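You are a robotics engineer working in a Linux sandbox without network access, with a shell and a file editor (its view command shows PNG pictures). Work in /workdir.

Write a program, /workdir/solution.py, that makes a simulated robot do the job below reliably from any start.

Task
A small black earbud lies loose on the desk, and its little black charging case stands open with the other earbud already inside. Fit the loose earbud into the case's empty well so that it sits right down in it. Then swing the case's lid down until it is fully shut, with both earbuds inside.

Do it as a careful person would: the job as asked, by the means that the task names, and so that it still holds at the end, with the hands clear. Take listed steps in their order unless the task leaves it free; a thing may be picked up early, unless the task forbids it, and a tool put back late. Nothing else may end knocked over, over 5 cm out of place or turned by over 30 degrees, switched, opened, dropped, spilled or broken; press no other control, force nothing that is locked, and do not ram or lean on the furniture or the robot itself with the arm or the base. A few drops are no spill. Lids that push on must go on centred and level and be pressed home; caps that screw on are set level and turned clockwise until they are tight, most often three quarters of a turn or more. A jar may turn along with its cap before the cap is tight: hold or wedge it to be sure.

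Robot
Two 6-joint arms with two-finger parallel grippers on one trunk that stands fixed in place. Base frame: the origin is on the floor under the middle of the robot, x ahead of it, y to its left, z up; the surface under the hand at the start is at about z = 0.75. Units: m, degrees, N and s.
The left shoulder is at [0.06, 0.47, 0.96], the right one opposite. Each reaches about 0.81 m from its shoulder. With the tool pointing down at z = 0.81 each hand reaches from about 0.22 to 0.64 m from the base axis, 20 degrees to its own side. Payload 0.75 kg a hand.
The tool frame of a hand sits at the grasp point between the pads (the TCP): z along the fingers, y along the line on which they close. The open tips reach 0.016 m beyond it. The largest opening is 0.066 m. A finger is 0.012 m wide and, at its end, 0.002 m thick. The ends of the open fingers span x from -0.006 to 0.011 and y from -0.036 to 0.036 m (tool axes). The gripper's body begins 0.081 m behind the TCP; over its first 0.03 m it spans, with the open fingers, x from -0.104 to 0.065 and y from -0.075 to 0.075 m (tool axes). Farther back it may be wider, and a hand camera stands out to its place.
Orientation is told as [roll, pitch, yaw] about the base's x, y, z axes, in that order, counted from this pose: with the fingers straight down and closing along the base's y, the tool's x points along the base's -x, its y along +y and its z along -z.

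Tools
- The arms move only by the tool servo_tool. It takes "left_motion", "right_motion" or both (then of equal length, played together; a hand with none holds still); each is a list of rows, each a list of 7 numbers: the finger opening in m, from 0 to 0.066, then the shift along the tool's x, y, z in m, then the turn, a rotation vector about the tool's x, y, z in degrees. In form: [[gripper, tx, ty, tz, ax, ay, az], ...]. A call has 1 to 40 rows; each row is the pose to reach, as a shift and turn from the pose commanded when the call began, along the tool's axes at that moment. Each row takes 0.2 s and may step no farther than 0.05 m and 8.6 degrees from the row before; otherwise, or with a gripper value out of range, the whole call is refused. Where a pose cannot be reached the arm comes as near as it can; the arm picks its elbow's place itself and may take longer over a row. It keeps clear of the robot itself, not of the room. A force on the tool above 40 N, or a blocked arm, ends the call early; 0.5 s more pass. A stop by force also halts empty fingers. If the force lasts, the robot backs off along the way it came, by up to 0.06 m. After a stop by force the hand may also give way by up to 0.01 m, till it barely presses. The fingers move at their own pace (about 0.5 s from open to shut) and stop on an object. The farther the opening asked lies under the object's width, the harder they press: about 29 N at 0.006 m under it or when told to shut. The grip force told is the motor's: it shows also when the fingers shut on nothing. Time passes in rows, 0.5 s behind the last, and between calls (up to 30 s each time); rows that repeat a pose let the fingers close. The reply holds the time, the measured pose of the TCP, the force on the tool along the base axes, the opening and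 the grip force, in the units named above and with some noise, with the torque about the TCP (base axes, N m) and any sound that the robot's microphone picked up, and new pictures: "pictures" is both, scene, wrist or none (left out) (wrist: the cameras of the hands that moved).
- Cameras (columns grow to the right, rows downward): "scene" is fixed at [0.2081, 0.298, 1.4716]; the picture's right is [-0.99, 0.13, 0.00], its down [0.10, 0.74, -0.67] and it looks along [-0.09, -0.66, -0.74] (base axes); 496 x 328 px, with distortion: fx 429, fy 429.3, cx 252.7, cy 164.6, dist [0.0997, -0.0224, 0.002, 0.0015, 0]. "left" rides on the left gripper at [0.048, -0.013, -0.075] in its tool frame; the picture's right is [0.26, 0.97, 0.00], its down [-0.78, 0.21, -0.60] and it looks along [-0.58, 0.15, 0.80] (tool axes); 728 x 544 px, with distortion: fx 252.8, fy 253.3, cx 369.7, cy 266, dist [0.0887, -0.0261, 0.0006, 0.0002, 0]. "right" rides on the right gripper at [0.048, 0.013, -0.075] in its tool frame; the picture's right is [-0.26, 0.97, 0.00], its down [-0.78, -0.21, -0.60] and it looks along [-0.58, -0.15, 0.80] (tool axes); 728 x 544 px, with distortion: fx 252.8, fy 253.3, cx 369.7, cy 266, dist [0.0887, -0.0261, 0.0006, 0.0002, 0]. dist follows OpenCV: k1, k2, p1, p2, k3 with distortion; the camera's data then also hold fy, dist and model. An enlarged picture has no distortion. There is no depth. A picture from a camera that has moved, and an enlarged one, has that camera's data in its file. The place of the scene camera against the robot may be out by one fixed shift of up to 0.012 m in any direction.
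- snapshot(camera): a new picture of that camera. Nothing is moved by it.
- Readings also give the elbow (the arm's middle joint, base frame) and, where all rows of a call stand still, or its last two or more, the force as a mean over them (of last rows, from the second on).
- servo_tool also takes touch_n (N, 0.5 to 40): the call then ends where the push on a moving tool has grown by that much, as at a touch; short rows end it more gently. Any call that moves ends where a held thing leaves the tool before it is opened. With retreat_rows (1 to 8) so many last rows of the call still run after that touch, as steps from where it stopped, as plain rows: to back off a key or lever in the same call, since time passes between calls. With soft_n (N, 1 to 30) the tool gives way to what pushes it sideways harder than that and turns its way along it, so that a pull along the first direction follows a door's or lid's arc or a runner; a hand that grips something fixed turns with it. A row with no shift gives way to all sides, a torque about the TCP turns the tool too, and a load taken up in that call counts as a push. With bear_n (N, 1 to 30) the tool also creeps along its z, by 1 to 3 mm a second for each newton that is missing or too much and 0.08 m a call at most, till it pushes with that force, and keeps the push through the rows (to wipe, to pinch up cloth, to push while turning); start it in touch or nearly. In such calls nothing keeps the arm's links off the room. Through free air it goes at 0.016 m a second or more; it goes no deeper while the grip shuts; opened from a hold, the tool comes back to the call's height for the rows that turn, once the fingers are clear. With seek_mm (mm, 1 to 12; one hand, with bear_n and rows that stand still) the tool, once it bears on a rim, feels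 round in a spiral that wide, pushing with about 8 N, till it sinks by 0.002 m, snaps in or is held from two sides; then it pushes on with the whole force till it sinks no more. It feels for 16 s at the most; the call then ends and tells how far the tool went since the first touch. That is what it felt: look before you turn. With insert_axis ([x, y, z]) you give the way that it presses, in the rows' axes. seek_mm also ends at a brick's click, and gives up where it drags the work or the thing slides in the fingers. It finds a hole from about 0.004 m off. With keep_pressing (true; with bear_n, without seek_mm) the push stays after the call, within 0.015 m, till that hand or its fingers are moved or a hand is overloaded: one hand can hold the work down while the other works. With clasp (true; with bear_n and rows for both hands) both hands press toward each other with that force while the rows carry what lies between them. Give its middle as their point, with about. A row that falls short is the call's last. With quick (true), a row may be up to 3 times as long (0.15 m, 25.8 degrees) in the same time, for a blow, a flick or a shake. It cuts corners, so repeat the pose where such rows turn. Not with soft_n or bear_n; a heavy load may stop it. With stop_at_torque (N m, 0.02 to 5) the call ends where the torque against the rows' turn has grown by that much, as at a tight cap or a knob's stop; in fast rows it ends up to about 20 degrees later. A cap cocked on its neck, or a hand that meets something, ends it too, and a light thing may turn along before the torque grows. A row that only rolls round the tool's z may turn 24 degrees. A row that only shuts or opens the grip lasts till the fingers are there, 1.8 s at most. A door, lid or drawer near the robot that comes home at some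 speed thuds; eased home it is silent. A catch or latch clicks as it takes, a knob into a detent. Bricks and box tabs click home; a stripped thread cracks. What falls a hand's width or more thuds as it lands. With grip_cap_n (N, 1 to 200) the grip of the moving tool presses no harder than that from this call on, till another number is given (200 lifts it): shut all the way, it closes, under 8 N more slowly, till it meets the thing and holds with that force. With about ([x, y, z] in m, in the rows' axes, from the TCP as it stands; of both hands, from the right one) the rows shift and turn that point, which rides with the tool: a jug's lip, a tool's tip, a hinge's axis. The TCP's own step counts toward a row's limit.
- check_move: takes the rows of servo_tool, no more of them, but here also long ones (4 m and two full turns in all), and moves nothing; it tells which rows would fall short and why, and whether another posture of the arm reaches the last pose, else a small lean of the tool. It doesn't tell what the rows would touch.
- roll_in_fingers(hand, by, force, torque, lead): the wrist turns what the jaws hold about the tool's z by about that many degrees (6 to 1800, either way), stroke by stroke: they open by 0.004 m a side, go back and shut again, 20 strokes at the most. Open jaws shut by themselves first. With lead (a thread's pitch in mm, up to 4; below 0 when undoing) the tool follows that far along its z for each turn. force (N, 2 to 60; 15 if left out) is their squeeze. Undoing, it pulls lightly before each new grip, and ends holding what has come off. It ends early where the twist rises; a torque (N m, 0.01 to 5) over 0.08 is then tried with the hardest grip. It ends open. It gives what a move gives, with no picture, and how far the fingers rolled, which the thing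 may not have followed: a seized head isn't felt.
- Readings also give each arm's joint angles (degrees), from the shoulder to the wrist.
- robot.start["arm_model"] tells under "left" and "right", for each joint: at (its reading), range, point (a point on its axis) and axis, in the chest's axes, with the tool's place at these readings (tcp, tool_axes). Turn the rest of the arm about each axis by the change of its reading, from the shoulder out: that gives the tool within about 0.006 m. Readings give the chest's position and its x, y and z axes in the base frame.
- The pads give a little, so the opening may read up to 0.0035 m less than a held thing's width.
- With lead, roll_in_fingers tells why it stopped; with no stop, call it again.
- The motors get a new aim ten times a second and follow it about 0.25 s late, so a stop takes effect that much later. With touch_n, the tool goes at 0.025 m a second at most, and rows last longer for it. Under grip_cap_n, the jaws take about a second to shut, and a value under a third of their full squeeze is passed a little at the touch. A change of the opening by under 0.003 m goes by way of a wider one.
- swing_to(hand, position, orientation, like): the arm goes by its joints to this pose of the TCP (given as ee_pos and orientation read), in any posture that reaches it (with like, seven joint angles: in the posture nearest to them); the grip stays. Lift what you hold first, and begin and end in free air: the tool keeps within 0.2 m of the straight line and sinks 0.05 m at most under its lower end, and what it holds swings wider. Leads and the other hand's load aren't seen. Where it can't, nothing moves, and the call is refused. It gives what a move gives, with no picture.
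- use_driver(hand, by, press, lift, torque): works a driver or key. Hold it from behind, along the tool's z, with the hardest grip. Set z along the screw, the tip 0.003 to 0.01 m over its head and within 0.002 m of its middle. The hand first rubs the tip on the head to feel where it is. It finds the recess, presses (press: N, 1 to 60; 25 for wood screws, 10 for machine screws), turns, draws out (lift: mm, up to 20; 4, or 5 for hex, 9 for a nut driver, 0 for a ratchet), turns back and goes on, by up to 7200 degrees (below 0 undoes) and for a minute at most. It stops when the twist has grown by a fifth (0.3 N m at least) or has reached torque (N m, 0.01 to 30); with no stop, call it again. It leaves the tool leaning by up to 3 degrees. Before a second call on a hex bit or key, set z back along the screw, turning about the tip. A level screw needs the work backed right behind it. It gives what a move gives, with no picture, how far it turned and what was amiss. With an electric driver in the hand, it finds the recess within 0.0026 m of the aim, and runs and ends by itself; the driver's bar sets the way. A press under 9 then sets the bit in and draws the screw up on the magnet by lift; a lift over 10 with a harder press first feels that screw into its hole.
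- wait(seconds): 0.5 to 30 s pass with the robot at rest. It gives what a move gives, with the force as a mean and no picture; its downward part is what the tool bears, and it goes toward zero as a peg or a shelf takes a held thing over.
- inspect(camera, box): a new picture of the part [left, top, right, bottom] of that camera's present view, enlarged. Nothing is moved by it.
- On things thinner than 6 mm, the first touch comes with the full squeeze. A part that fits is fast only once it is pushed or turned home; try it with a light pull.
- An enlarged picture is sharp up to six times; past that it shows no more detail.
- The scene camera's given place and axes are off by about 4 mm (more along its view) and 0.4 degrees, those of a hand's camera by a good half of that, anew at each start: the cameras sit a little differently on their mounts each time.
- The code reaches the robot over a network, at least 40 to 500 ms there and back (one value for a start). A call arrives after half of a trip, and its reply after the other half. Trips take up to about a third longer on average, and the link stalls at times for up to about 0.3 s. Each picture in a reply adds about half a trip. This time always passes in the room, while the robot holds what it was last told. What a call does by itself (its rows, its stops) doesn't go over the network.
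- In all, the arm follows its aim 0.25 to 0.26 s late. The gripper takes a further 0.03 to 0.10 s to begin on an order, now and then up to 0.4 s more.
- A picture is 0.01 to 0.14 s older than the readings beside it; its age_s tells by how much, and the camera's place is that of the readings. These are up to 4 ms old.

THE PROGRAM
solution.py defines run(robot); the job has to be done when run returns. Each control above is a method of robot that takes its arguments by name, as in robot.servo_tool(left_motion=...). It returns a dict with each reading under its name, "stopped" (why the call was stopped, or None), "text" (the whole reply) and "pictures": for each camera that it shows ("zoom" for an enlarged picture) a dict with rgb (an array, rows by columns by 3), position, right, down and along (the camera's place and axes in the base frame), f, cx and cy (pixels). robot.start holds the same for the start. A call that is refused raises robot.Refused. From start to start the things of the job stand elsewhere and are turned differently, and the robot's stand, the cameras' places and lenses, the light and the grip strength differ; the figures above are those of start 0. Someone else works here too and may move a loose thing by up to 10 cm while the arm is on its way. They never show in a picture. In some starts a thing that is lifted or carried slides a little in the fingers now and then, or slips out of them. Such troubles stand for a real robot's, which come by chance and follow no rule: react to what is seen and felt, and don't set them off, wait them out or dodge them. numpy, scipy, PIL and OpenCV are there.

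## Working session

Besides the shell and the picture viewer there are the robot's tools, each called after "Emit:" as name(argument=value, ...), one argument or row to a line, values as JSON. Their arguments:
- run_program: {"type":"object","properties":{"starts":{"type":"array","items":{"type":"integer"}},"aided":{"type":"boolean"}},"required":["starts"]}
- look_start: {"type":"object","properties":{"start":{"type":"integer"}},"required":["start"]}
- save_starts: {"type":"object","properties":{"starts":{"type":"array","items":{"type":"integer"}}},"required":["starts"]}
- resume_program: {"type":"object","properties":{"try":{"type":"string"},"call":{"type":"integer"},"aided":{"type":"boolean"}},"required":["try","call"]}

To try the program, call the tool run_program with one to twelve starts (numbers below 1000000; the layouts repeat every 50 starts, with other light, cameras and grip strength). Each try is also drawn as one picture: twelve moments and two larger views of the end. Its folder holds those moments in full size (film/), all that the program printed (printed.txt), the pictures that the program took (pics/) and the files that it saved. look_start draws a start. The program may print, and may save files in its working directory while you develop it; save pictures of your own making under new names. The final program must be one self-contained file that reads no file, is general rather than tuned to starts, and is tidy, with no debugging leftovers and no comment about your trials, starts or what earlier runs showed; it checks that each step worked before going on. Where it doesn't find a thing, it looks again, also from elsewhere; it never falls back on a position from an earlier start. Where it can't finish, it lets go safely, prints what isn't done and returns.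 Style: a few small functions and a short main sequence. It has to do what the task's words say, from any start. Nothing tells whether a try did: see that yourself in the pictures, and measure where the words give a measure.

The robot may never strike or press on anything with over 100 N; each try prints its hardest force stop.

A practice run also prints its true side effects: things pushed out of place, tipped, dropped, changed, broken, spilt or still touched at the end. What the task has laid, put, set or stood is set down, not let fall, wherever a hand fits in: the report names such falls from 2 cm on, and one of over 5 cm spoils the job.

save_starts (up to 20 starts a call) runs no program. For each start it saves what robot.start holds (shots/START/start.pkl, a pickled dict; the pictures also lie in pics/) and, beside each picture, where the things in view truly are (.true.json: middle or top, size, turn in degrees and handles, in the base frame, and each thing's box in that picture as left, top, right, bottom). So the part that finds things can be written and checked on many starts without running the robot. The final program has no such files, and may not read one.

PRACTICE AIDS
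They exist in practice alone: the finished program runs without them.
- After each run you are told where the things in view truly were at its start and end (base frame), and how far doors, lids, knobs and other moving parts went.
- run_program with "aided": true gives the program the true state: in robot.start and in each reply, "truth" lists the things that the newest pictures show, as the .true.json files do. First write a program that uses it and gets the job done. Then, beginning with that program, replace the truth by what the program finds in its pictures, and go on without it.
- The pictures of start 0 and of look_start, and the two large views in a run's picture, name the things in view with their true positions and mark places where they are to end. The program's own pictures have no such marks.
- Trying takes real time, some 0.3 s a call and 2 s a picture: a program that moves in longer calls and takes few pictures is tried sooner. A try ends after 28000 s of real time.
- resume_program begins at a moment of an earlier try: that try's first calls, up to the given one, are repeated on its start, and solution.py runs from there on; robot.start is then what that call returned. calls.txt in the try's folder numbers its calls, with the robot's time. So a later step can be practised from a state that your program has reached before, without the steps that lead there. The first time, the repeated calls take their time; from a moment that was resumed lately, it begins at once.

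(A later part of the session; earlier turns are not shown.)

```bash
cd /workdir; ls; ls src dev runs; cat src/a_shapes.py; cat src/b_sight.py
```

```text
dev
pics
runs
shots
solution.py
src
start0
tools_list.py
dev:
ba.py
base0.py
budpar.pkl
casepar.pkl
e1.py
e2.py
e3.py
e4.py
e5.py
fit3.py
fitcase.py
fitfinger.py
fitmodel.py
kin.py
meas1.py
meas2.py
meas3.py
mont.py
t_f.py
t_j.py
t_plat.py
t_plat2.py
t_plat3.py
t_plat4.py
t_vis.py
vis0.py

runs:
002_start1
005_start2
006_start2
007_start2
007_start5
008_start25
009_start25

src:
a_shapes.py
b_sight.py
"""Fits the loose earbud into its charging case and shuts the lid.

Lengths are in mm and angles in degrees; a place is a 4 x 4 pose in the base frame.
The arms' readings are too coarse for the well, so the outlines of the earbud, the case and the
fingertips are fitted to the hand camera's pictures and every approach is corrected by sight.
"""
from collections import namedtuple

import cv2
import numpy as np
from numpy.linalg import inv, norm
from scipy.spatial import ConvexHull
from scipy.spatial.transform import Rotation

DESK_Z = 750.0
OPEN = 27.0          # finger opening round the earbud
GRIP_HEIGHT = 8.0    # of the fingertips over the earbud's underside
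LEAN = 6.0           # of the hand, to keep its camera off the robot's stand
REACH = 580.0        # from a shoulder to its wrist, at the most


class Failed(Exception):
    """A step did not work."""


# ---------------------------------------------------------------- places

def shift(x=0.0, y=0.0, z=0.0):
    place = np.eye(4)
    place[:3, 3] = x, y, z
    return place


def turn(x=0.0, y=0.0, z=0.0):
    place = np.eye(4)
    place[:3, :3] = Rotation.from_rotvec([x, y, z], degrees=True).as_matrix()
    return place


def carry(place, points):
    return np.asarray(points, float) @ place[:3, :3].T + place[:3, 3]


def rotvec(place):
    return Rotation.from_matrix(place[:3, :3]).as_rotvec(degrees=True)


def yaw(place):
    return np.degrees(np.arctan2(place[1, 0] - place[0, 1], place[0, 0] + place[1, 1]))


def tilt(place):
    return np.degrees(np.arccos(np.clip(place[2, 2], -1, 1)))


def moved_to(place, position):
    return shift(*(position - place[:3, 3])) @ place


DOWN = turn(y=180)


# ---------------------------------------------------------------- shapes
# A shape is a list of parts, the later in front of the earlier. A solid part shows the hull of its
# points, another is a flat polygon. Tone is 1 if it is lighter than what is round it, -1 if darker
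# and 0 if either; a part without weight only hides.

Part = namedtuple("Part", "points solid tone weight", defaults=[1.0])


def flat(xy, z):
    xy = np.reshape(xy, (-1, 2))
    return np.c_[xy, np.full(len(xy), z)]


def mirrored(quarter):
    q = np.reshape(quarter, (-1, 2))
    return np.vstack([q, q[::-1] * [-1, 1], -q, q[::-1] * [1, -1]])


def circle(x, y, z, radius):
    t = np.radians(np.arange(0, 360, 30))
    return flat(np.c_[x + radius * np.cos(t), y + radius * np.sin(t)], z)


def rounded(half_x, half_y, radius, z):
    t = np.linspace(0, np.pi / 2, 6)
    return flat(mirrored(np.c_[half_x + radius * (np.cos(t) - 1), half_y + radius * (np.sin(t) - 1)]), z)


def letter_l(left, foot, right, bar, stem, top, z):
    return flat([left, foot, right, foot, right, bar, stem, bar, stem, top, left, top], z)


def placed(place, shape):
    return [part._replace(points=carry(place, part.points)) for part in shape]


def solids(place, shape):
    return [carry(place, part.points) for part in shape if part.solid]


# The earbud: origin under its middle, y toward the ear tip.
BUD_RING = mirrored([7.84, 3.23, 7.09, 5.99, 4.94, 8.14, 1.97, 8.91])
BUD_BODY = np.vstack([flat(BUD_RING * k, z) for k, z in [(0.83, 0), (1, 3.6), (1, 8.6), (0.93, 11.1), (0.7, 12.2)]])
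BUD_TIP = np.vstack([circle(0, 4, z, r) for r, z in [(3.5, 12.25), (4.5, 14.25), (3.5, 18.25)]])
BUD = [Part(BUD_BODY, True, -1),
       Part(letter_l(-3.75, -5.23, 4.14, -3.55, -1.54, 5.3, 12.25), False, 1, 2.0),
       Part(BUD_TIP, True, 0)]

# The case: origin under its middle, y toward the hinge; the other earbud is a part of it.
WELL = shift(-15, 0, 4)
HINGE = shift(0, 17.4, 19)
LID_OPEN = 105.0
TUB = [Part(np.vstack([rounded(31.87, 17.02, 11.76, 18.64), rounded(31.6, 16.57, 11.8, 7.65),
                       rounded(28.6, 13.8, 9.2, 0.5)]), True, -1),
       Part(rounded(30.28, 15.08, 10.45, 19.29), False, -1),
       Part(circle(-17.95, -4.03, 4.64, 0.77), False, 1, 2.0),
       Part(circle(-11.93, -4.03, 4.64, 0.77), False, 1, 2.0),
       Part(letter_l(-4.02, -1.76, -1.38, -1.14, -3.24, 1.79, 11.55), False, 1, 2.0),
       Part(flat([11.11, -4.47, 13.02, -4.47, 13.02, -1.04, 15.18, -1.04, 17.26, -4.47, 19.41, -4.47,
                  17.23, -1.04, 19.2, 3, 17.2, 5.4, 11.11, 5.4], 16.3), False, 1),
       Part(BUD_TIP + [15, 0, 4], True, 0, 0.5)]
LID = [Part(np.vstack([rounded(31.85, 17, 11.8, 19.2), rounded(31.6, 16.57, 11.8, 27.5),
                       rounded(30.2, 15.5, 11.4, 29.4)]), True, -1, 0.5)]


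def lid_at(angle):
    return HINGE @ turn(x=-angle) @ inv(HINGE)


CASE = TUB + placed(lid_at(LID_OPEN), LID)


def fingers(opening):
    """Both fingers, with the origin between their tips and the tool's axes."""
    tip = np.vstack([flat([5, -0.17, -5, -0.17, 5, 1.5, -5, 1.5], 0),
                     flat([11, 3.5, -15.2, 2.7, 10.9, 15.15, -15, 15], -30)])
    root = np.vstack([flat([12, 3.5, -16.7, 2.7, 12, 15.15, -16.5, 15], -27),
                      flat([25, 7, -30, 8, 28, 45, -30, 45], -70)])
    return [Part((points + [0, opening / 2, 0]) * [1, side, 1], True, -1, weight)
            for points, weight in [(tip, 1.0), (root, 0.0)] for side in (-1, 1)]


# ---------------------------------------------------------------- sight

class View:
    """A picture with its camera, and the solids that hide parts of it."""

    def __init__(self, picture, hidden=()):
        self.picture, self.hidden = picture, list(hidden)
        axes = np.stack([picture["right"], picture["down"], picture["along"]], 1)
        self.camera = shift(*np.multiply(picture["position"], 1000))
        self.camera[:3, :3] = Rotation.from_matrix(axes).as_matrix()
        self.image = cv2.GaussianBlur(picture["rgb"].astype(np.float32), (0, 0), 1.0)
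        self.size = np.array(self.image.shape[1::-1])
        self.fields = {}

    def project(self, points):
        d = (points - self.camera[:3, 3]) @ self.camera[:3, :3]
        return self.picture["f"] * d[..., :2] / np.maximum(d[..., 2:], 5) + [self.picture["cx"], self.picture["cy"]]

    def on_level(self, pixel, z):
        ray = self.camera[:3, :3] @ np.r_[(pixel - [self.picture["cx"], self.picture["cy"]]) / self.picture["f"], 1]
        return self.camera[:3, 3] + ray * (z - self.camera[2, 3]) / ray[2]

    def pixels_per_mm(self, point):
        return self.picture["f"] / max(5.0, (point - self.camera[:3, 3]) @ self.camera[:3, 2])

    def cover(self):
        mask = np.zeros(self.size[::-1], np.uint8)
        for points in self.hidden:
            cv2.fillConvexPoly(mask, cv2.convexHull(self.project(points).round().astype(np.int32)), 1)
        return mask

    def field(self, scale):
        """The directions in which the picture gets lighter, on a shrunken copy."""
        if scale not in self.fields:
            red = cv2.GaussianBlur(self.image[..., 0], (0, 0), 0.8 / scale)
            red = np.log(cv2.resize(red, None, fx=scale, fy=scale, interpolation=cv2.INTER_AREA) + 20)
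            slope = np.dstack(np.gradient(red)[::-1])
            slope /= norm(slope, axis=2, keepdims=True) + 0.025
            slope[cv2.dilate(cv2.resize(self.cover(), red.shape[::-1]), np.ones((5, 5))) > 0] = 0
            self.fields[scale] = slope.astype(np.float32)
        return self.fields[scale]


def outline(view, shape, place, step, cover=None):
    """Points on the shape's visible edges, with their outward directions in the picture, tones and weights."""
    cover = np.zeros(view.size[::-1], np.uint8) if cover is None else cover.copy()
    found = []
    for part in shape[::-1]:
        pixels = view.project(carry(place, part.points)).astype(np.float32)
        i = cv2.convexHull(pixels, returnPoints=False)[:, 0] if part.solid else np.arange(len(pixels))
        i = i if cv2.contourArea(pixels[i], True) > 0 else i[::-1]
        j = np.roll(i, -1)
        sides = pixels[j] - pixels[i]
        lengths = norm(sides, axis=1) + 1e-6
        ends = np.cumsum(lengths)
        along = np.arange(step / 2, ends[-1] if part.weight else 0, step)
        k = np.searchsorted(ends, along)
        t = (1 - (ends[k] - along) / lengths[k])[:, None]
        at, normals = pixels[i[k]] + t * sides[k], sides[k, ::-1] * [1, -1] / lengths[k, None]
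        seen = np.all((at > 4) & (at < view.size - 5), axis=1)
        for aside in (-3, 0, 3):
            u, v = np.clip(at + aside * normals, 0, view.size - 1).astype(int).T
            seen &= cover[v, u] == 0
        points = part.points[i[k]] * (1 - t) + part.points[j[k]] * t
        found.append(np.c_[points, normals, np.tile([part.tone, part.weight], (len(k), 1))][seen])
        cv2.fillPoly(cover, [pixels[i].round().astype(np.int32)], 1)
    found = np.vstack(found)
    return found[:, :3], found[:, 3:5], found[:, 5], found[:, 6]


def slide(view, shape, place, radius, grain):
    """Slides the outline up to radius over the picture; gives the best agreement and its place."""
    middle = carry(place, shape[0].points.mean(0))
    zoom = view.pixels_per_mm(middle)
    scale = min(1.0, 1.2 ** np.round(np.log(1 / (grain * zoom)) / np.log(1.2)))
    points, normals, tones, weights = outline(view, shape, place, 1.5 / scale)
    if np.count_nonzero(tones) < 20:
        return 0.0, place
    cells = ((view.project(carry(place, points)) + 0.5) * scale).astype(int)
    corner, room = cells.min(0), int(radius * zoom * scale) + 1
    size = cells.max(0) - corner + 1
    stencil = np.zeros((*size[::-1], 2), np.float32)
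    np.add.at(stencil, tuple((cells - corner).T[::-1]), -normals * (tones * weights)[:, None])
    window = cv2.warpAffine(view.field(scale), np.c_[np.eye(2), room - corner], tuple(size + 2 * room))
    _, best, _, at = cv2.minMaxLoc(cv2.matchTemplate(window, stencil, cv2.TM_CCORR))
    found = view.on_level(view.project(middle) + (np.array(at) - room) / scale, middle[2])
    return best / np.sum(np.abs(tones) * weights), shift(*(found - middle)) @ place


def nearest_edges(view, pixels, normals, tones, reach):
    """How far along its normal each pixel's edge lies, and how clear it is (0 to 1)."""
    steps = np.arange(-reach - 2, reach + 2.01, 0.5)
    lines = (pixels[:, None] + steps[None, :, None] * normals[:, None]).astype(np.float32)
    colours = cv2.remap(view.image, lines, None, cv2.INTER_LINEAR, borderMode=cv2.BORDER_REPLICATE)
    fall = (colours[:, :-4] - colours[:, 4:]) / (colours.mean((1, 2), keepdims=True) + 25)
    fall = np.where(tones[:, None] == 0, np.abs(fall).max(2), fall[..., 0] * tones[:, None])
    steps, rows = steps[2:-2], np.arange(len(pixels))
    k = np.argmax(fall * np.exp(-0.5 * (steps / reach) ** 2), axis=1).clip(1, len(steps) - 2)
    for _ in range(3):
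        k = (k + np.sign(fall[rows, k + 1] - fall[rows, k - 1]).astype(int)
             * (np.maximum(fall[rows, k + 1], fall[rows, k - 1]) > fall[rows, k])).clip(1, len(steps) - 2)
    before, peak, after = fall[rows, k - 1], fall[rows, k], fall[rows, k + 1]
    between = np.clip(0.5 * (before - after) / np.minimum(before - 2 * peak + after, -1e-6), -1, 1)
    return steps[k] + 0.5 * between, np.clip(peak / 0.1, 0, 1) ** 2


def fit(view, shape, guess, reach=1.5, doubt=(20, 20, 20, 5, 5, 20)):
    """Draws the outline onto the picture's edges; gives the share that agrees and the place.

    doubt tells how far the guess may be off, along and about the shape's own axes.
    """
    middle = shift(*shape[0].points.mean(0))
    cover, change = view.cover(), np.zeros(6)
    zoom = view.pixels_per_mm((guess @ middle)[:3, 3])

    def place(x):
        return guess @ middle @ shift(*x[:3]) @ turn(*x[3:]) @ inv(middle)

    for span in np.r_[np.geomspace(max(reach * zoom, 3), 3, 8), 3, 3]:
        points, normals, tones, weights = outline(view, shape, place(change), 4, cover)
        if len(points) < 20:
            return 0.0, guess
        pixels = view.project(carry(place(change), points))
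        miss, clear = nearest_edges(view, pixels, normals, tones, span)
        slopes = np.array([np.sum((view.project(carry(place(change + 0.01 * e), points)) - pixels) * normals, 1)
                           for e in np.eye(6)]).T / 0.01
        step, hold = np.zeros(6), np.diag((2.0 / np.array(doubt)) ** 2)
        for _ in range(6):
            trust = weights * clear / (1 + ((miss - slopes @ step) / (span / 3)) ** 2)
            step = np.linalg.solve(slopes.T @ (trust[:, None] * slopes) + hold, slopes.T @ (trust * miss) - hold @ change)
        change += step
    return np.average(clear * (np.abs(miss) < 1.5), weights=weights), place(change)
```

```bash
cd /workdir; cat dev/kin.py; cat dev/base0.py; cat dev/t_vis.py; cat dev/mont.py; cat tools_list.py
```

```text
import numpy as np
from scipy.spatial.transform import Rotation as Rot
R0 = np.diag([-1.0, 1.0, -1.0])
def rot_of(rpy): return Rot.from_euler('xyz', rpy, degrees=True).as_matrix() @ R0
JI=[0,1,3,4,5,6]
def fk(m,q):
    R=np.eye(3);t=np.zeros(3);ax=[];pt=[]
    for k,j in enumerate(JI):
        a=R@np.array(m['axis'][j]);a/=np.linalg.norm(a);p=R@np.array(m['point'][j])+t;ax.append(a);pt.append(p)
        D=Rot.from_rotvec(a*np.radians(q[k]-m['at'][j])).as_matrix();R=D@R;t=D@(t-p)+p
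    P=R@np.array(m['tcp'])+t;Rt=R@Rot.from_matrix(np.array(m['tool_axes']).T).as_matrix()
    J=np.array([np.r_[np.cross(a,P-p),a] for a,p in zip(ax,pt)]).T
    return P+[0,0,0.96],Rt,J
def ik(m,q,p,R):
    q=np.array(q,float)
    for _ in range(6):
        P,Rt,J=fk(m,q); q+=np.degrees(np.linalg.solve(J,np.r_[p-P,Rot.from_matrix(R@Rt.T).as_rotvec()]))
    return q
import numpy as np, cv2, pickle, os, time
from scipy.spatial.transform import Rotation as Rot
R0 = np.diag([-1.0, 1.0, -1.0])
def rot_of(rpy): return Rot.from_euler('xyz', rpy, degrees=True).as_matrix() @ R0
def rz(d): return Rot.from_euler('z', d, degrees=True).as_matrix()
class Arm:
    def __init__(s, robot, side):
        s.robot, s.side = robot, side
        s.last = robot.start
        s.p = np.array(robot.start[side+'_ee_pos']); s.R = rot_of(robot.start[side+'_orientation']); s.g = 0.066
    def pos(s): return np.array(s.last[s.side+'_ee_pos'])
    def rot(s): return rot_of(s.last[s.side+'_orientation'])
    def go(s, p=None, R=None, g=None, step=0.04, astep=8.0, hold=0, **kw):
        p = s.p if p is None else np.array(p, float); R = s.R if R is None else R; g = s.g if g is None else g
        t = s.R.T @ (p - s.p); rv = Rot.from_matrix(s.R.T @ R).as_rotvec(degrees=True)
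        n = max(1, int(np.ceil(max(np.linalg.norm(t)/step, np.linalg.norm(rv)/astep))))
        rows = [[g, *(t*k/n), *(rv*k/n)] for k in range(1, n+1)]
        rows += [rows[-1]]*hold
        s.last = s.robot.servo_tool(**{s.side+'_motion': [[float(x) for x in r] for r in rows]}, **kw)
        s.p, s.R, s.g = p, R, g
        return s.last
    def show(s, tag=''):
        l = s.last; h = s.side
        print(tag, 't', l['t'], 'cmd', s.p.round(4), 'read', l[h+'_ee_pos'], l[h+'_orientation'], 'F', l[h+'_wrist_force'], 'open', l[h+'_opening'], l[h+'_gripper_force'], 'stop', l['stopped'])
def truth(r): return {t['name']: t for t in r['truth']} if isinstance(r['truth'], list) else r['truth']
def project(pic, P):
    d = np.asarray(P, float) - pic['position']
    z = d @ pic['along']; x = d @ pic['right']/z; y = d @ pic['down']/z
    if 'dist' in pic and pic['dist'] is not None:
        k1,k2,p1,p2,k3 = pic['dist']; r2 = x*x+y*y; k = 1+k1*r2+k2*r2*r2+k3*r2**3
        x, y = x*k+2*p1*x*y+p2*(r2+2*x*x), y*k+p1*(r2+2*y*y)+2*p2*x*y
    return np.stack([pic['f']*x+pic['cx'], pic.get('fy', pic['f'])*y+pic['cy']], -1)
import sys,pickle,time; sys.path.insert(0,'dev')
exec(open('src/a_shapes.py').read()+open('src/b_sight.py').read())
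np.set_printoptions(precision=2,suppress=True,linewidth=200)
L=pickle.load(open('runs/006_start2/log.pkl','rb')); poses=pickle.load(open('runs/006_start2/poses.pkl','rb'))
rng=np.random.default_rng(0)
for shape,T,I,grain in [(BUD,shift(244.64,-8.49,750)@turn(z=60.4),range(14,31),0.4),(CASE,shift(280.22,-143.92,750)@turn(z=-87.25),range(14),0.7)]:
    for k in I:
        p=dict(L[k]['zoom']);C,R=poses[k];p.update(position=C,right=R[:,0],down=R[:,1],along=R[:,2]);v=View(p)
        g=T@shift(*rng.normal(size=3)*3)@turn(*rng.normal(size=3)*3);t=time.time()
        s,g2=slide(v,shape,g,10,grain);t1=time.time();s2,F=fit(v,shape,g2);D=inv(T)@F
        print(k,'%.2f %.2f'%(s,s2),D[:3,3],rotvec(D),'%.3f %.3f'%(t1-t,time.time()-t1))
import sys, glob, numpy as np
from PIL import Image, ImageDraw
def mont(files, out, cols=3, w=None, gamma=1.0, labels=None):
    ims=[Image.open(f).convert('RGB') if isinstance(f,str) else Image.fromarray(f) for f in files]
    if w: ims=[i.resize((w,int(i.height*w/i.width)),Image.LANCZOS) for i in ims]
    W=max(i.width for i in ims);H=max(i.height for i in ims)
    M=Image.new('RGB',(W*cols,H*((len(ims)+cols-1)//cols)))
    for k,i in enumerate(ims):
        if gamma!=1: i=Image.fromarray((255*(np.asarray(i)/255.)**gamma).astype(np.uint8))
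        lab = labels[k] if labels else (files[k].split('/')[-1] if isinstance(files[k],str) else str(k))
        ImageDraw.Draw(i).text((3,3),lab,fill=(0,255,0))
        M.paste(i,((k%cols)*W,(k//cols)*H))
    M.save(out)
if __name__=='__main__':
    mont(sys.argv[5:],sys.argv[1],int(sys.argv[2]),int(sys.argv[3]),float(sys.argv[4]))
import json,pickle,glob,os
import numpy as np
for i in sorted(int(x) for x in os.listdir('shots')):
    d={t['name']:t for t in json.load(open(f'shots/{i}/pics/000_scene.true.json'))['things']}
    s=pickle.load(open(f'shots/{i}/start.pkl','rb'))
    e=d.get('left earbud',{});w=d.get('left earbud well',{});l=d.get('earbud case lid',{})
    print(i,e.get('centre'),e.get('yaw'),e.get('tilt'),'|',w.get('top'),w.get('yaw'),'|',l.get('pivot'),l.get('axis'),l.get('now'),'|',s['left_ee_pos'],s['right_ee_pos'],s['pictures']['scene']['position'], [k for k in d if 'keyboard' not in k and 'earbud' not in k])
```

```bash
cd /workdir; python3 tools_list.py | cut -c1-200; ls runs/006_start2 runs/009_start25; cat runs/009_start25/calls.txt | head; python3 - <<'E'
import pickle
s=pickle.load(open('shots/0/start.pkl','rb'))
print({k:(v if k not in('pictures','text') else None) for k,v in s.items()})
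E
```

```text
0 [0.246, -0.07, 0.759] 6.0 0 | [0.28, -0.135, 0.754] -88.0 | [0.297, -0.15, 0.769] [0.0, 1.0, 0.0] 105.0 | [0.3542, -0.002, 0.9755] [0.3236, -0.3607, 1.0613] [0.2081 0.298  1.4716] ['left monitor pow
1 [0.313, 0.082, 0.759] 60.0 0 | [0.28, -0.135, 0.754] -88.0 | [0.297, -0.15, 0.769] [0.0, 1.0, 0.0] 105.0 | [0.3503, 0.0515, 0.9901] [0.3475, -0.2866, 1.0578] [-0.2879 -0.4609  1.3278] ['left monitor
2 [0.251, -0.013, 0.759] 58.0 0 | [0.28, -0.135, 0.754] -88.0 | [0.297, -0.15, 0.769] [0.0, 1.0, 0.0] 105.0 | [0.2892, -0.0123, 0.9383] [0.3177, -0.3108, 0.973] [-0.1838 -0.395   1.4558] ['left monito
3 [0.271, -0.142, 0.759] 60.0 0 | [0.28, -0.185, 0.754] -88.0 | [0.297, -0.2, 0.769] [0.0, 1.0, 0.0] 105.0 | [0.3535, 0.0008, 0.9583] [0.3017, -0.4439, 1.0554] [-0.3343 -0.3323  1.3791] []
4 [0.31, -0.016, 0.759] 103.0 0 | [0.28, -0.135, 0.754] -88.0 | [0.297, -0.15, 0.769] [0.0, 1.0, 0.0] 105.0 | [0.2888, -0.0174, 0.9373] [0.2741, -0.3162, 1.0247] [-0.1587 -0.5193  1.3572] []
5 [0.262, 0.078, 0.759] 175.0 0 | [0.28, -0.135, 0.754] -88.0 | [0.297, -0.15, 0.769] [0.0, 1.0, 0.0] 105.0 | [0.2878, 0.0374, 1.0411] [0.3054, -0.2857, 0.9676] [-0.2551 -0.3504  1.4214] ['upper mouse
6 [0.224, -0.004, 0.759] -50.0 0 | [0.28, -0.135, 0.754] -88.0 | [0.297, -0.15, 0.769] [0.0, 1.0, 0.0] 105.0 | [0.3543, -0.0051, 0.9805] [0.2737, -0.3168, 1.0579] [-0.2212 -0.2904  1.4991] ['left moni
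7 [0.317, -0.088, 0.759] -28.0 0 | [0.28, -0.135, 0.754] -88.0 | [0.297, -0.15, 0.769] [0.0, 1.0, 0.0] 105.0 | [0.2868, -0.0368, 0.9368] [0.3075, -0.2834, 1.0264] [-0.1873 -0.2649  1.4535] []
8 [0.328, -0.08, 0.759] -92.0 0 | [0.28, -0.135, 0.754] -88.0 | [0.297, -0.15, 0.769] [0.0, 1.0, 0.0] 105.0 | [0.2902, -0.0112, 1.042] [0.3009, -0.3965, 1.0213] [-0.2432 -0.4093  1.4259] ['left monito
9 [0.331, -0.069, 0.759] 114.0 0 | [0.28, -0.135, 0.754] -88.0 | [0.297, -0.15, 0.769] [0.0, 1.0, 0.0] 105.0 | [0.2887, -0.0119, 0.9381] [0.3324, -0.317, 1.0638] [-0.3136 -0.3966  1.3485] ['left monit
10 [0.223, 0.008, 0.759] -117.0 0 | [0.28, -0.135, 0.754] -88.0 | [0.297, -0.15, 0.769] [0.0, 1.0, 0.0] 105.0 | [0.353, 0.0246, 0.9697] [0.3058, -0.2851, 1.0656] [-0.1566 -0.48    1.432 ] ['left monit
11 [0.255, 0.049, 0.759] -138.0 0 | [0.28, -0.135, 0.754] -88.0 | [0.297, -0.15, 0.769] [0.0, 1.0, 0.0] 105.0 | [0.2895, -0.0029, 0.9382] [0.3234, -0.324, 0.988] [0.4252 0.3786 1.4064] ['left monitor 
12 [0.281, -0.005, 0.759] -43.0 0 | [0.28, -0.135, 0.754] -88.0 | [0.297, -0.15, 0.769] [0.0, 1.0, 0.0] 105.0 | [0.2885, -0.0139, 0.9374] [0.2845, -0.3067, 1.0075] [0.4572 0.264  1.4155] []
13 [0.305, 0.083, 0.759] -47.0 0 | [0.28, -0.135, 0.754] -88.0 | [0.297, -0.15, 0.769] [0.0, 1.0, 0.0] 105.0 | [0.3496, 0.0542, 0.9823] [0.341, -0.3265, 1.024] [-0.2158 -0.3023  1.5049] ['left monitor
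14 [0.245, -0.051, 0.759] -14.0 0 | [0.28, -0.135, 0.754] -88.0 | [0.297, -0.15, 0.769] [0.0, 1.0, 0.0] 105.0 | [0.2884, -0.0232, 0.9842] [0.2875, -0.3369, 0.9947] [-0.2269 -0.5281  1.3516] []
15 [0.322, -0.104, 0.759] -1.0 0 | [0.28, -0.135, 0.754] -88.0 | [0.297, -0.15, 0.769] [0.0, 1.0, 0.0] 105.0 | [0.2878, -0.0279, 0.9375] [0.2508, -0.3349, 1.0364] [-0.2357 -0.5409  1.258 ] []
16 [0.228, 0.011, 0.759] -146.0 0 | [0.28, -0.135, 0.754] -88.0 | [0.297, -0.15, 0.769] [0.0, 1.0, 0.0] 105.0 | [0.2888, -0.014, 0.9379] [0.2901, -0.3007, 1.0348] [-0.1272 -0.5225  1.417 ] []
17 [0.24, -0.177, 0.759] -178.0 0 | [0.28, -0.185, 0.754] -88.0 | [0.297, -0.2, 0.769] [0.0, 1.0, 0.0] 105.0 | [0.3537, -0.002, 0.9597] [0.3159, -0.3336, 1.0253] [-0.1611 -0.3419  1.4602] []
18 [0.311, 0.027, 0.759] -85.0 0 | [0.28, -0.135, 0.754] -88.0 | [0.297, -0.15, 0.769] [0.0, 1.0, 0.0] 105.0 | [0.2894, 0.0174, 1.0417] [0.3461, -0.2988, 1.0561] [-0.2759 -0.5005  1.3115] ['left monit
19 [0.275, 0.063, 0.759] -73.0 0 | [0.28, -0.135, 0.754] -88.0 | [0.297, -0.15, 0.769] [0.0, 1.0, 0.0] 105.0 | [0.3512, 0.0466, 1.0074] [0.3181, -0.271, 0.9868] [-0.011   0.3271  1.4746] []
20 [0.321, -0.113, 0.759] 45.0 0 | [0.28, -0.185, 0.754] -88.0 | [0.297, -0.2, 0.769] [0.0, 1.0, 0.0] 105.0 | [0.2864, -0.0419, 0.9361] [0.2624, -0.326, 0.9851] [-0.196  -0.4584  1.3516] []
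21 [0.26, -0.026, 0.759] -61.0 0 | [0.23, -0.185, 0.754] -88.0 | [0.247, -0.2, 0.769] [0.0, 1.0, 0.0] 105.0 | [0.2843, -0.0518, 0.9378] [0.3053, -0.3348, 1.0563] [-0.3253 -0.2423  1.4672] ['left monit
22 [0.239, 0.085, 0.759] -1.0 0 | [0.28, -0.135, 0.754] -88.0 | [0.297, -0.15, 0.769] [0.0, 1.0, 0.0] 105.0 | [0.3536, 0.0198, 0.9587] [0.3217, -0.2675, 0.9942] [-0.2252 -0.3483  1.4522] []
23 [0.223, -0.109, 0.759] -112.0 0 | [0.28, -0.135, 0.754] -88.0 | [0.297, -0.15, 0.769] [0.0, 1.0, 0.0] 105.0 | [0.2865, -0.0383, 0.9373] [0.243, -0.3405, 1.0458] [-0.2223 -0.3914  1.4507] []
24 [0.293, 0.026, 0.759] -159.0 0 | [0.28, -0.135, 0.754] -88.0 | [0.297, -0.15, 0.769] [0.0, 1.0, 0.0] 105.0 | [0.3511, 0.0433, 0.9985] [0.3213, -0.2679, 0.9726] [-0.3472 -0.312   1.2761] []
25 [0.206, -0.082, 0.759] 130.0 0 | [0.23, -0.135, 0.754] -88.0 | [0.247, -0.15, 0.769] [0.0, 1.0, 0.0] 105.0 | [0.2855, -0.0454, 0.9376] [0.2309, -0.3496, 1.0326] [ 0.1167 -0.7474  1.2914] []
26 [0.249, -0.051, 0.759] 132.0 0 | [0.28, -0.135, 0.754] -88.0 | [0.297, -0.15, 0.769] [0.0, 1.0, 0.0] 105.0 | [0.2902, 0.0073, 1.0488] [0.2928, -0.2977, 0.9905] [0.0451 0.2652 1.4667] ['upper mouse 
27 [0.285, -0.089, 0.759] -93.0 0 | [0.28, -0.135, 0.754] -88.0 | [0.297, -0.15, 0.769] [0.0, 1.0, 0.0] 105.0 | [0.2879, -0.0265, 0.9377] [0.3203, -0.3129, 0.9799] [-0.0302  0.3785  1.2633] ['left mon
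28 [0.22, 0.05, 0.759] -80.0 0 | [0.28, -0.135, 0.754] -88.0 | [0.297, -0.15, 0.769] [0.0, 1.0, 0.0] 105.0 | [0.2893, -0.0057, 0.9378] [0.3329, -0.3568, 0.9973] [-0.0219  0.373   1.4666] []
29 [0.284, 0.006, 0.759] 126.0 0 | [0.28, -0.135, 0.754] -88.0 | [0.297, -0.15, 0.769] [0.0, 1.0, 0.0] 105.0 | [0.3535, 0.0132, 1.0039] [0.2868, -0.3041, 1.0556] [-0.0607  0.4424  1.2725] ['left monit
30 [0.264, -0.041, 0.759] -58.0 0 | [0.23, -0.185, 0.754] -88.0 | [0.247, -0.2, 0.769] [0.0, 1.0, 0.0] 105.0 | [0.2852, -0.0491, 0.9368] [0.2256, -0.3529, 1.0652] [-0.1002 -0.509   1.4714] []
31 [0.259, -0.065, 0.759] 67.0 0 | [0.28, -0.135, 0.754] -88.0 | [0.297, -0.15, 0.769] [0.0, 1.0, 0.0] 105.0 | [0.2888, 0.0065, 0.9389] [0.2781, -0.3127, 1.0188] [-0.2977 -0.4562  1.2905] []
32 [0.323, 0.08, 0.759] 71.0 0 | [0.28, -0.135, 0.754] -88.0 | [0.297, -0.15, 0.769] [0.0, 1.0, 0.0] 105.0 | [0.3505, 0.0499, 1.0054] [0.3337, -0.2526, 0.9868] [-0.1071 -0.3436  1.4735] []
33 [0.263, 0.013, 0.759] 28.0 0 | [0.28, -0.135, 0.754] -88.0 | [0.297, -0.15, 0.769] [0.0, 1.0, 0.0] 105.0 | [0.2887, -0.0121, 0.9374] [0.3054, -0.3309, 1.0089] [-0.1401 -0.5311  1.4099] []
34 [0.254, -0.024, 0.759] 151.0 0 | [0.23, -0.135, 0.754] -88.0 | [0.247, -0.15, 0.769] [0.0, 1.0, 0.0] 105.0 | [0.2872, -0.036, 0.9377] [0.2878, -0.3032, 0.9633] [-0.0327  0.4005  1.3456] []
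35 [0.322, -0.092, 0.759] -13.0 0 | [0.28, -0.135, 0.754] -88.0 | [0.297, -0.15, 0.769] [0.0, 1.0, 0.0] 105.0 | [0.288, -0.0278, 0.9378] [0.271, -0.3189, 1.003] [0.0713 0.2176 1.4476] []
36 [0.22, -0.098, 0.759] -106.0 0 | [0.28, -0.135, 0.754] -88.0 | [0.297, -0.15, 0.769] [0.0, 1.0, 0.0] 105.0 | [0.2887, -0.0186, 0.9377] [0.2413, -0.3425, 1.0676] [-0.1488 -0.5288  1.4198] []
37 [0.219, 0.002, 0.759] -90.0 0 | [0.28, -0.135, 0.754] -88.0 | [0.297, -0.15, 0.769] [0.0, 1.0, 0.0] 105.0 | [0.2889, -0.01, 0.938] [0.2978, -0.3439, 1.0168] [-0.2585 -0.332   1.4838] []
38 [0.297, -0.024, 0.759] 128.0 0 | [0.28, -0.135, 0.754] -88.0 | [0.297, -0.15, 0.769] [0.0, 1.0, 0.0] 105.0 | [0.2901, 0.0123, 1.0389] [0.2708, -0.319, 1.0578] [-0.3468 -0.3735  1.311 ] ['left monit
39 [0.282, -0.012, 0.759] 35.0 0 | [0.28, -0.135, 0.754] -88.0 | [0.297, -0.15, 0.769] [0.0, 1.0, 0.0] 105.0 | [0.2892, -0.0021, 0.9383] [0.2612, -0.3267, 1.0207] [-0.0295  0.4262  1.2878] []
runs/006_start2:
calls.txt
film
film.png
log.pkl
pics
poses.pkl
poses_raw.pkl
printed.txt
solution.py

runs/009_start25:
calls.txt
film
film.png
out.txt
pics
printed.txt
solution.py
1 2.4 s servo_tool
2 4.7 s servo_tool
3 4.9 s check_move
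4 5.2 s check_move
5 5.4 s check_move
6 5.6 s check_move
7 5.9 s check_move
8 6.1 s check_move
9 6.3 s check_move
10 6.6 s check_move
{'stopped': None, 'text': None, 't': 0.0, 'left_ee_pos': [0.3542, -0.002, 0.9755], 'left_orientation': [0.7, 0.5, -0.2], 'left_wrist_force': [-2.7, 3.9, -1.9], 'left_wrist_torque': [-0.1, -0.04, -0.03], 'left_opening': 0.066, 'left_gripper_force': 0.0, 'left_joint angles': [58.0, 49.2, 0.0, 28.5, 0.1, 103.2, 57.9], 'left_elbow': [0.2007, 0.244, 1.1114], 'right_ee_pos': [0.3236, -0.3607, 1.0613], 'right_orientation': [0.0, 0.4, 0.1], 'right_wrist_force': [0.8, 0.2, 0.5], 'right_wrist_torque': [-0.07, 0.0, -0.05], 'right_opening': 0.0659, 'right_gripper_force': 0.1, 'right_joint angles': [22.4, -13.7, 0.0, 104.6, 0.2, 89.5, 22.2], 'right_elbow': [0.0474, -0.4745, 1.2655], 'chest position': [0.0001, -0.0001, 0.96], 'chest axes': [[1.0, 0.0, 0.0], [0.0, 1.0, 0.0], [0.0, 0.0, 1.0]], 'pictures': None, 'arm_model': {'left': {'at': [58.05, 49.16, 0.0, 28.49, 0.08, 103.18, 57.85], 'range': [[-175.0, 175.0], [-104.0, 70.0], [0.0, 0.0], [2.0, 178.0], [-175.0, 175.0], [-105.0, 126.0], [-175.0, 175.0]], 'point': [[0.06, 0.47, -0.0481], [0.06, 0.47, 0.0], [0.06, 0.47, 0.0], [0.2007, 0.2444, 0.1511], [0.3041, 0.0786, 0.1939], [0.3558, -0.0043, 0.2153], [0.3549, -0.0031, 0.1105]], 'axis': [[0.0, 0.0, -1.0], [0.8485, 0.5292, 0.0], [0.0, 0.0, 0.0], [0.8485, 0.5292, 0.0], [-0.517, 0.8289, -0.2138], [0.8486, 0.529, -0.0013], [0.0088, -0.0116, 0.9999]], 'slides': [False, False, False, False, False, False, False], 'tcp': [0.3541, -0.002, 0.0155], 'tool_axes': [[-1.0, 0.0028, 0.008], [0.0029, 0.9999, 0.0116], [-0.008, 0.0116, -0.9999]]}, 'right': {'at': [22.36, -13.74, 0.0, 104.6, 0.2, 89.5, 22.22], 'range': [[-175.0, 175.0], [-104.0, 70.0], [0.0, 0.0], [2.0, 178.0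], [-175.0, 175.0], [-105.0, 126.0], [-175.0, 175.0]], 'point': [[0.06, -0.47, -0.048], [0.06, -0.47, 0.0], [0.06, -0.47, 0.0], [0.0476, -0.4751, 0.3056], [0.2325, -0.399, 0.3025], [0.325, -0.361, 0.301], [0.3243, -0.3609, 0.1963]], 'axis': [[0.0, 0.0, 1.0], [-0.3805, 0.9248, 0.0], [0.0, 0.0, 0.0], [-0.3805, 0.9248, 0.0], [0.9247, 0.3804, -0.0151], [-0.3804, 0.9248, 0.0035], [-0.0072, 0.0008, -1.0]], 'slides': [False, False, False, False, False, False, False], 'tcp': [0.3237, -0.3608, 0.1013], 'tool_axes': [[-1.0, -0.0016, 0.0064], [-0.0016, 1.0, 0.0008], [-0.0064, 0.0008, -1.0]]}}}
```

View /workdir/start0/pics/000_scene.png

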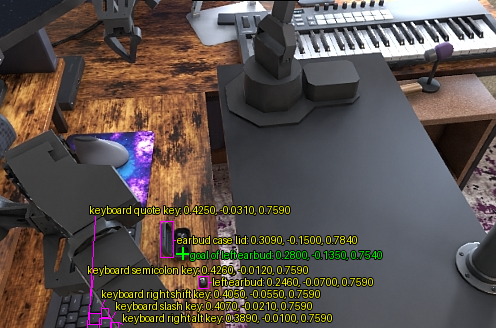

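```bash
cd /workdir; ls runs/006_start2/pics | head -80 | tr '\n' ' '; cat dev/e3.py | head -60; cat runs/006_start2/solution.py | tail -50
```

```text
000_left.json 000_left.png 000_right.json 000_right.png 000_scene.json 000_scene.png 006_right.json 006_right.png 007_zoom.json 007_zoom.png 010_right.json 010_right.png 011_zoom.json 011_zoom.png 014_right.json 014_right.png 016_zoom.json 016_zoom.png 019_right.json 019_right.png 020_zoom.json 020_zoom.png 024_right.json 024_right.png 025_zoom.json 025_zoom.png 028_right.json 028_right.png 029_zoom.json 029_zoom.png 033_right.json 033_right.png 034_zoom.json 034_zoom.png 037_right.json 037_right.png 038_zoom.json 038_zoom.png 042_right.json 042_right.png 043_zoom.json 043_zoom.png 046_right.json 046_right.png 047_zoom.json 047_zoom.png 051_right.json 051_right.png 052_zoom.json 052_zoom.png 055_right.json 055_right.png 056_zoom.json 056_zoom.png 060_right.json 060_right.png 061_zoom.json 061_zoom.png 064_right.json 064_right.png 065_zoom.json 065_zoom.png 071_right.json 071_right.png 072_zoom.json 072_zoom.png 075_right.json 075_right.png 076_zoom.json 076_zoom.png 080_right.json 080_right.png 081_zoom.json 081_zoom.png 084_right.json 084_right.png 085_zoom.json 085_zoom.png 089_right.json 089_right.png def run(robot):
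    L = Arm(robot,'left'); A = Arm(robot,'right')
    L.go([0.3,0.25,1.0])
    log=[]
    def rec(tag): log.append(dict(tag=tag,read={k:v for k,v in A.last.items() if k not in('pictures','truth','text')},cmd=(A.p.copy(),A.R.copy())))
    rng=np.random.default_rng(0)
    A.go([0.28,-0.13,0.92], R0); rec('go')
    for c in [np.array([0.28,-0.13,0.85]),np.array([0.28,0.0,0.83])]:
        A.go(c,R0); rec('go')
        for ax in range(3):
            for sgn in (1,-1):
                for k in range(8):
                    A.go(A.p+sgn*0.003*np.eye(3)[ax]); rec('step')
                for k in range(4):
                    A.last=robot.wait(seconds=[0.5,1,2,4][k]); rec('wait')
        for k in range(30):
            A.go(c+rng.normal(size=3)*0.008, Rot.from_rotvec(rng.normal(size=3)*1.5,degrees=True).as_matrix()@R0); rec('rand')
    pickle.dump((log,robot.start['arm_model']),open('log.pkl','wb'))
        s.p = np.array(robot.start[side+'_ee_pos']); s.R = rot_of(robot.start[side+'_orientation']); s.g = 0.066
    def pos(s): return np.array(s.last[s.side+'_ee_pos'])
    def rot(s): return rot_of(s.last[s.side+'_orientation'])
    def go(s, p=None, R=None, g=None, step=0.04, astep=8.0, hold=0, **kw):
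        p = s.p if p is None else np.array(p, float); R = s.R if R is None else R; g = s.g if g is None else g
        t = s.R.T @ (p - s.p); rv = Rot.from_matrix(s.R.T @ R).as_rotvec(degrees=True)
        n = max(1, int(np.ceil(max(np.linalg.norm(t)/step, np.linalg.norm(rv)/astep))))
        rows = [[g, *(t*k/n), *(rv*k/n)] for k in range(1, n+1)]
        rows += [rows[-1]]*hold
        s.last = s.robot.servo_tool(**{s.side+'_motion': [[float(x) for x in r] for r in rows]}, **kw)
        s.p, s.R, s.g = p, R, g
        return s.last
    def show(s, tag=''):
        l = s.last; h = s.side
        print(tag, 't', l['t'], 'cmd', s.p.round(4), 'read', l[h+'_ee_pos'], l[h+'_orientation'], 'F', l[h+'_wrist_force'], 'open', l[h+'_opening'], l[h+'_gripper_force'], 'stop', l['stopped'])
def truth(r): return {t['name']: t for t in r['truth']} if isinstance(r['truth'], list) else r['truth']
def project(pic, P):
    d = np.asarray(P, float) - pic['position']
    z = d @ pic['along']; x = d @ pic['right']/z; y = d @ pic['down']/z
    if 'dist' in pic and pic['dist'] is not None:
        k1,k2,p1,p2,k3 = pic['dist']; r2 = x*x+y*y; k = 1+k1*r2+k2*r2*r2+k3*r2**3
        x, y = x*k+2*p1*x*y+p2*(r2+2*x*x), y*k+p1*(r2+2*y*y)+2*p2*x*y
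    return np.stack([pic['f']*x+pic['cx'], pic.get('fy', pic['f'])*y+pic['cy']], -1)
def ry(d): return Rot.from_euler('y', d, degrees=True).as_matrix()
def run(robot):
    T = truth(robot.start)
    bud = np.array(T['left earbud']['centre']); well = np.array(T['left earbud well']['top'])
    L = Arm(robot,'left'); A = Arm(robot,'right')
    L.go([0.3,0.25,1.0])
    log=[]
    def zoom(P, size, tag):
        r = robot.wait(seconds=0.5)
        pic = robot.snapshot(camera='right')['pictures']['right']
        u,v = project(pic,P); half=max(46,size/np.linalg.norm(P-pic['position'])*pic['f'])
        box=[int(u-half*4/3),int(v-half),int(u+half*4/3),int(v+half)]
        try: z = robot.inspect(camera='right', box=box)['pictures']['zoom']
        except robot.Refused as e: print(e); z=None
        log.append(dict(tag=tag,full=pic,zoom=z,read={k:v for k,v in r.items() if k not in('pictures','truth')},cmd=(A.p,A.R),box=box))
    A.go([0.28,-0.15,0.92], R0)
    c=np.array([0.29,-0.15,0.77])
    for yaw,tilt,off in [(0,0,[-.01,0,.055]),(0,-15,[0.0,0,.06]),(0,15,[-.02,0,.055]),(45,0,[-.02,-.02,.055]),(90,0,[0,0,.06]),(90,-25,[-0.01,-0.04,.06]),(135,0,[0,0,.06]),(180,0,[0,0,.06]),(180,-25,[0.02,0,.06]),(90,0,[0,0,.09]),(0,0,[0,0,.09]),(-45,0,[-.02,.02,.055]),(-90,0,[0,0,.06]),(-90,-25,[-.01,.04,.06])]:
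        A.go(c+off, rz(yaw)@ry(tilt)@R0); zoom(c,0.04,'case')
    A.go(A.p+[0,0,0.03]); A.go(bud+[0,0,0.08], rz(-90)@R0)
    for yaw,tilt,off in [(-90,0,[0,0,.04]),(-90,-30,[0,0.01,.025]),(-30,0,[0,0,.04]),(0,15,[0,0,.04]),(30,0,[0,0,.04]),(58,-30,[0,-.01,.025]),(90,-30,[0,-.01,.025]),(90,0,[0,0,.04]),(148,-30,[0.01,0,.025]),(148,0,[0,0,.04]),(210,0,[0,0,.04]),(230,-30,[0.007,0.007,.025])]:
        while np.degrees(np.linalg.norm(Rot.from_matrix(A.R.T@rz(yaw)@ry(tilt)@R0).as_rotvec()))>170: break
        A.go(bud+off, rz(yaw)@ry(tilt)@R0); zoom(bud,0.015,'bud')
    A.go(bud+[0,0,.06], rz(120)@R0); A.go(R=R0)
    for g in [0.066,0.04,0.024,0.016,0.008,0.0]:
        A.go(g=g,hold=4); zoom(A.pos()+[0,0,-0.01],0.03,'finger')
    pickle.dump(log,open('log.pkl','wb'))
```

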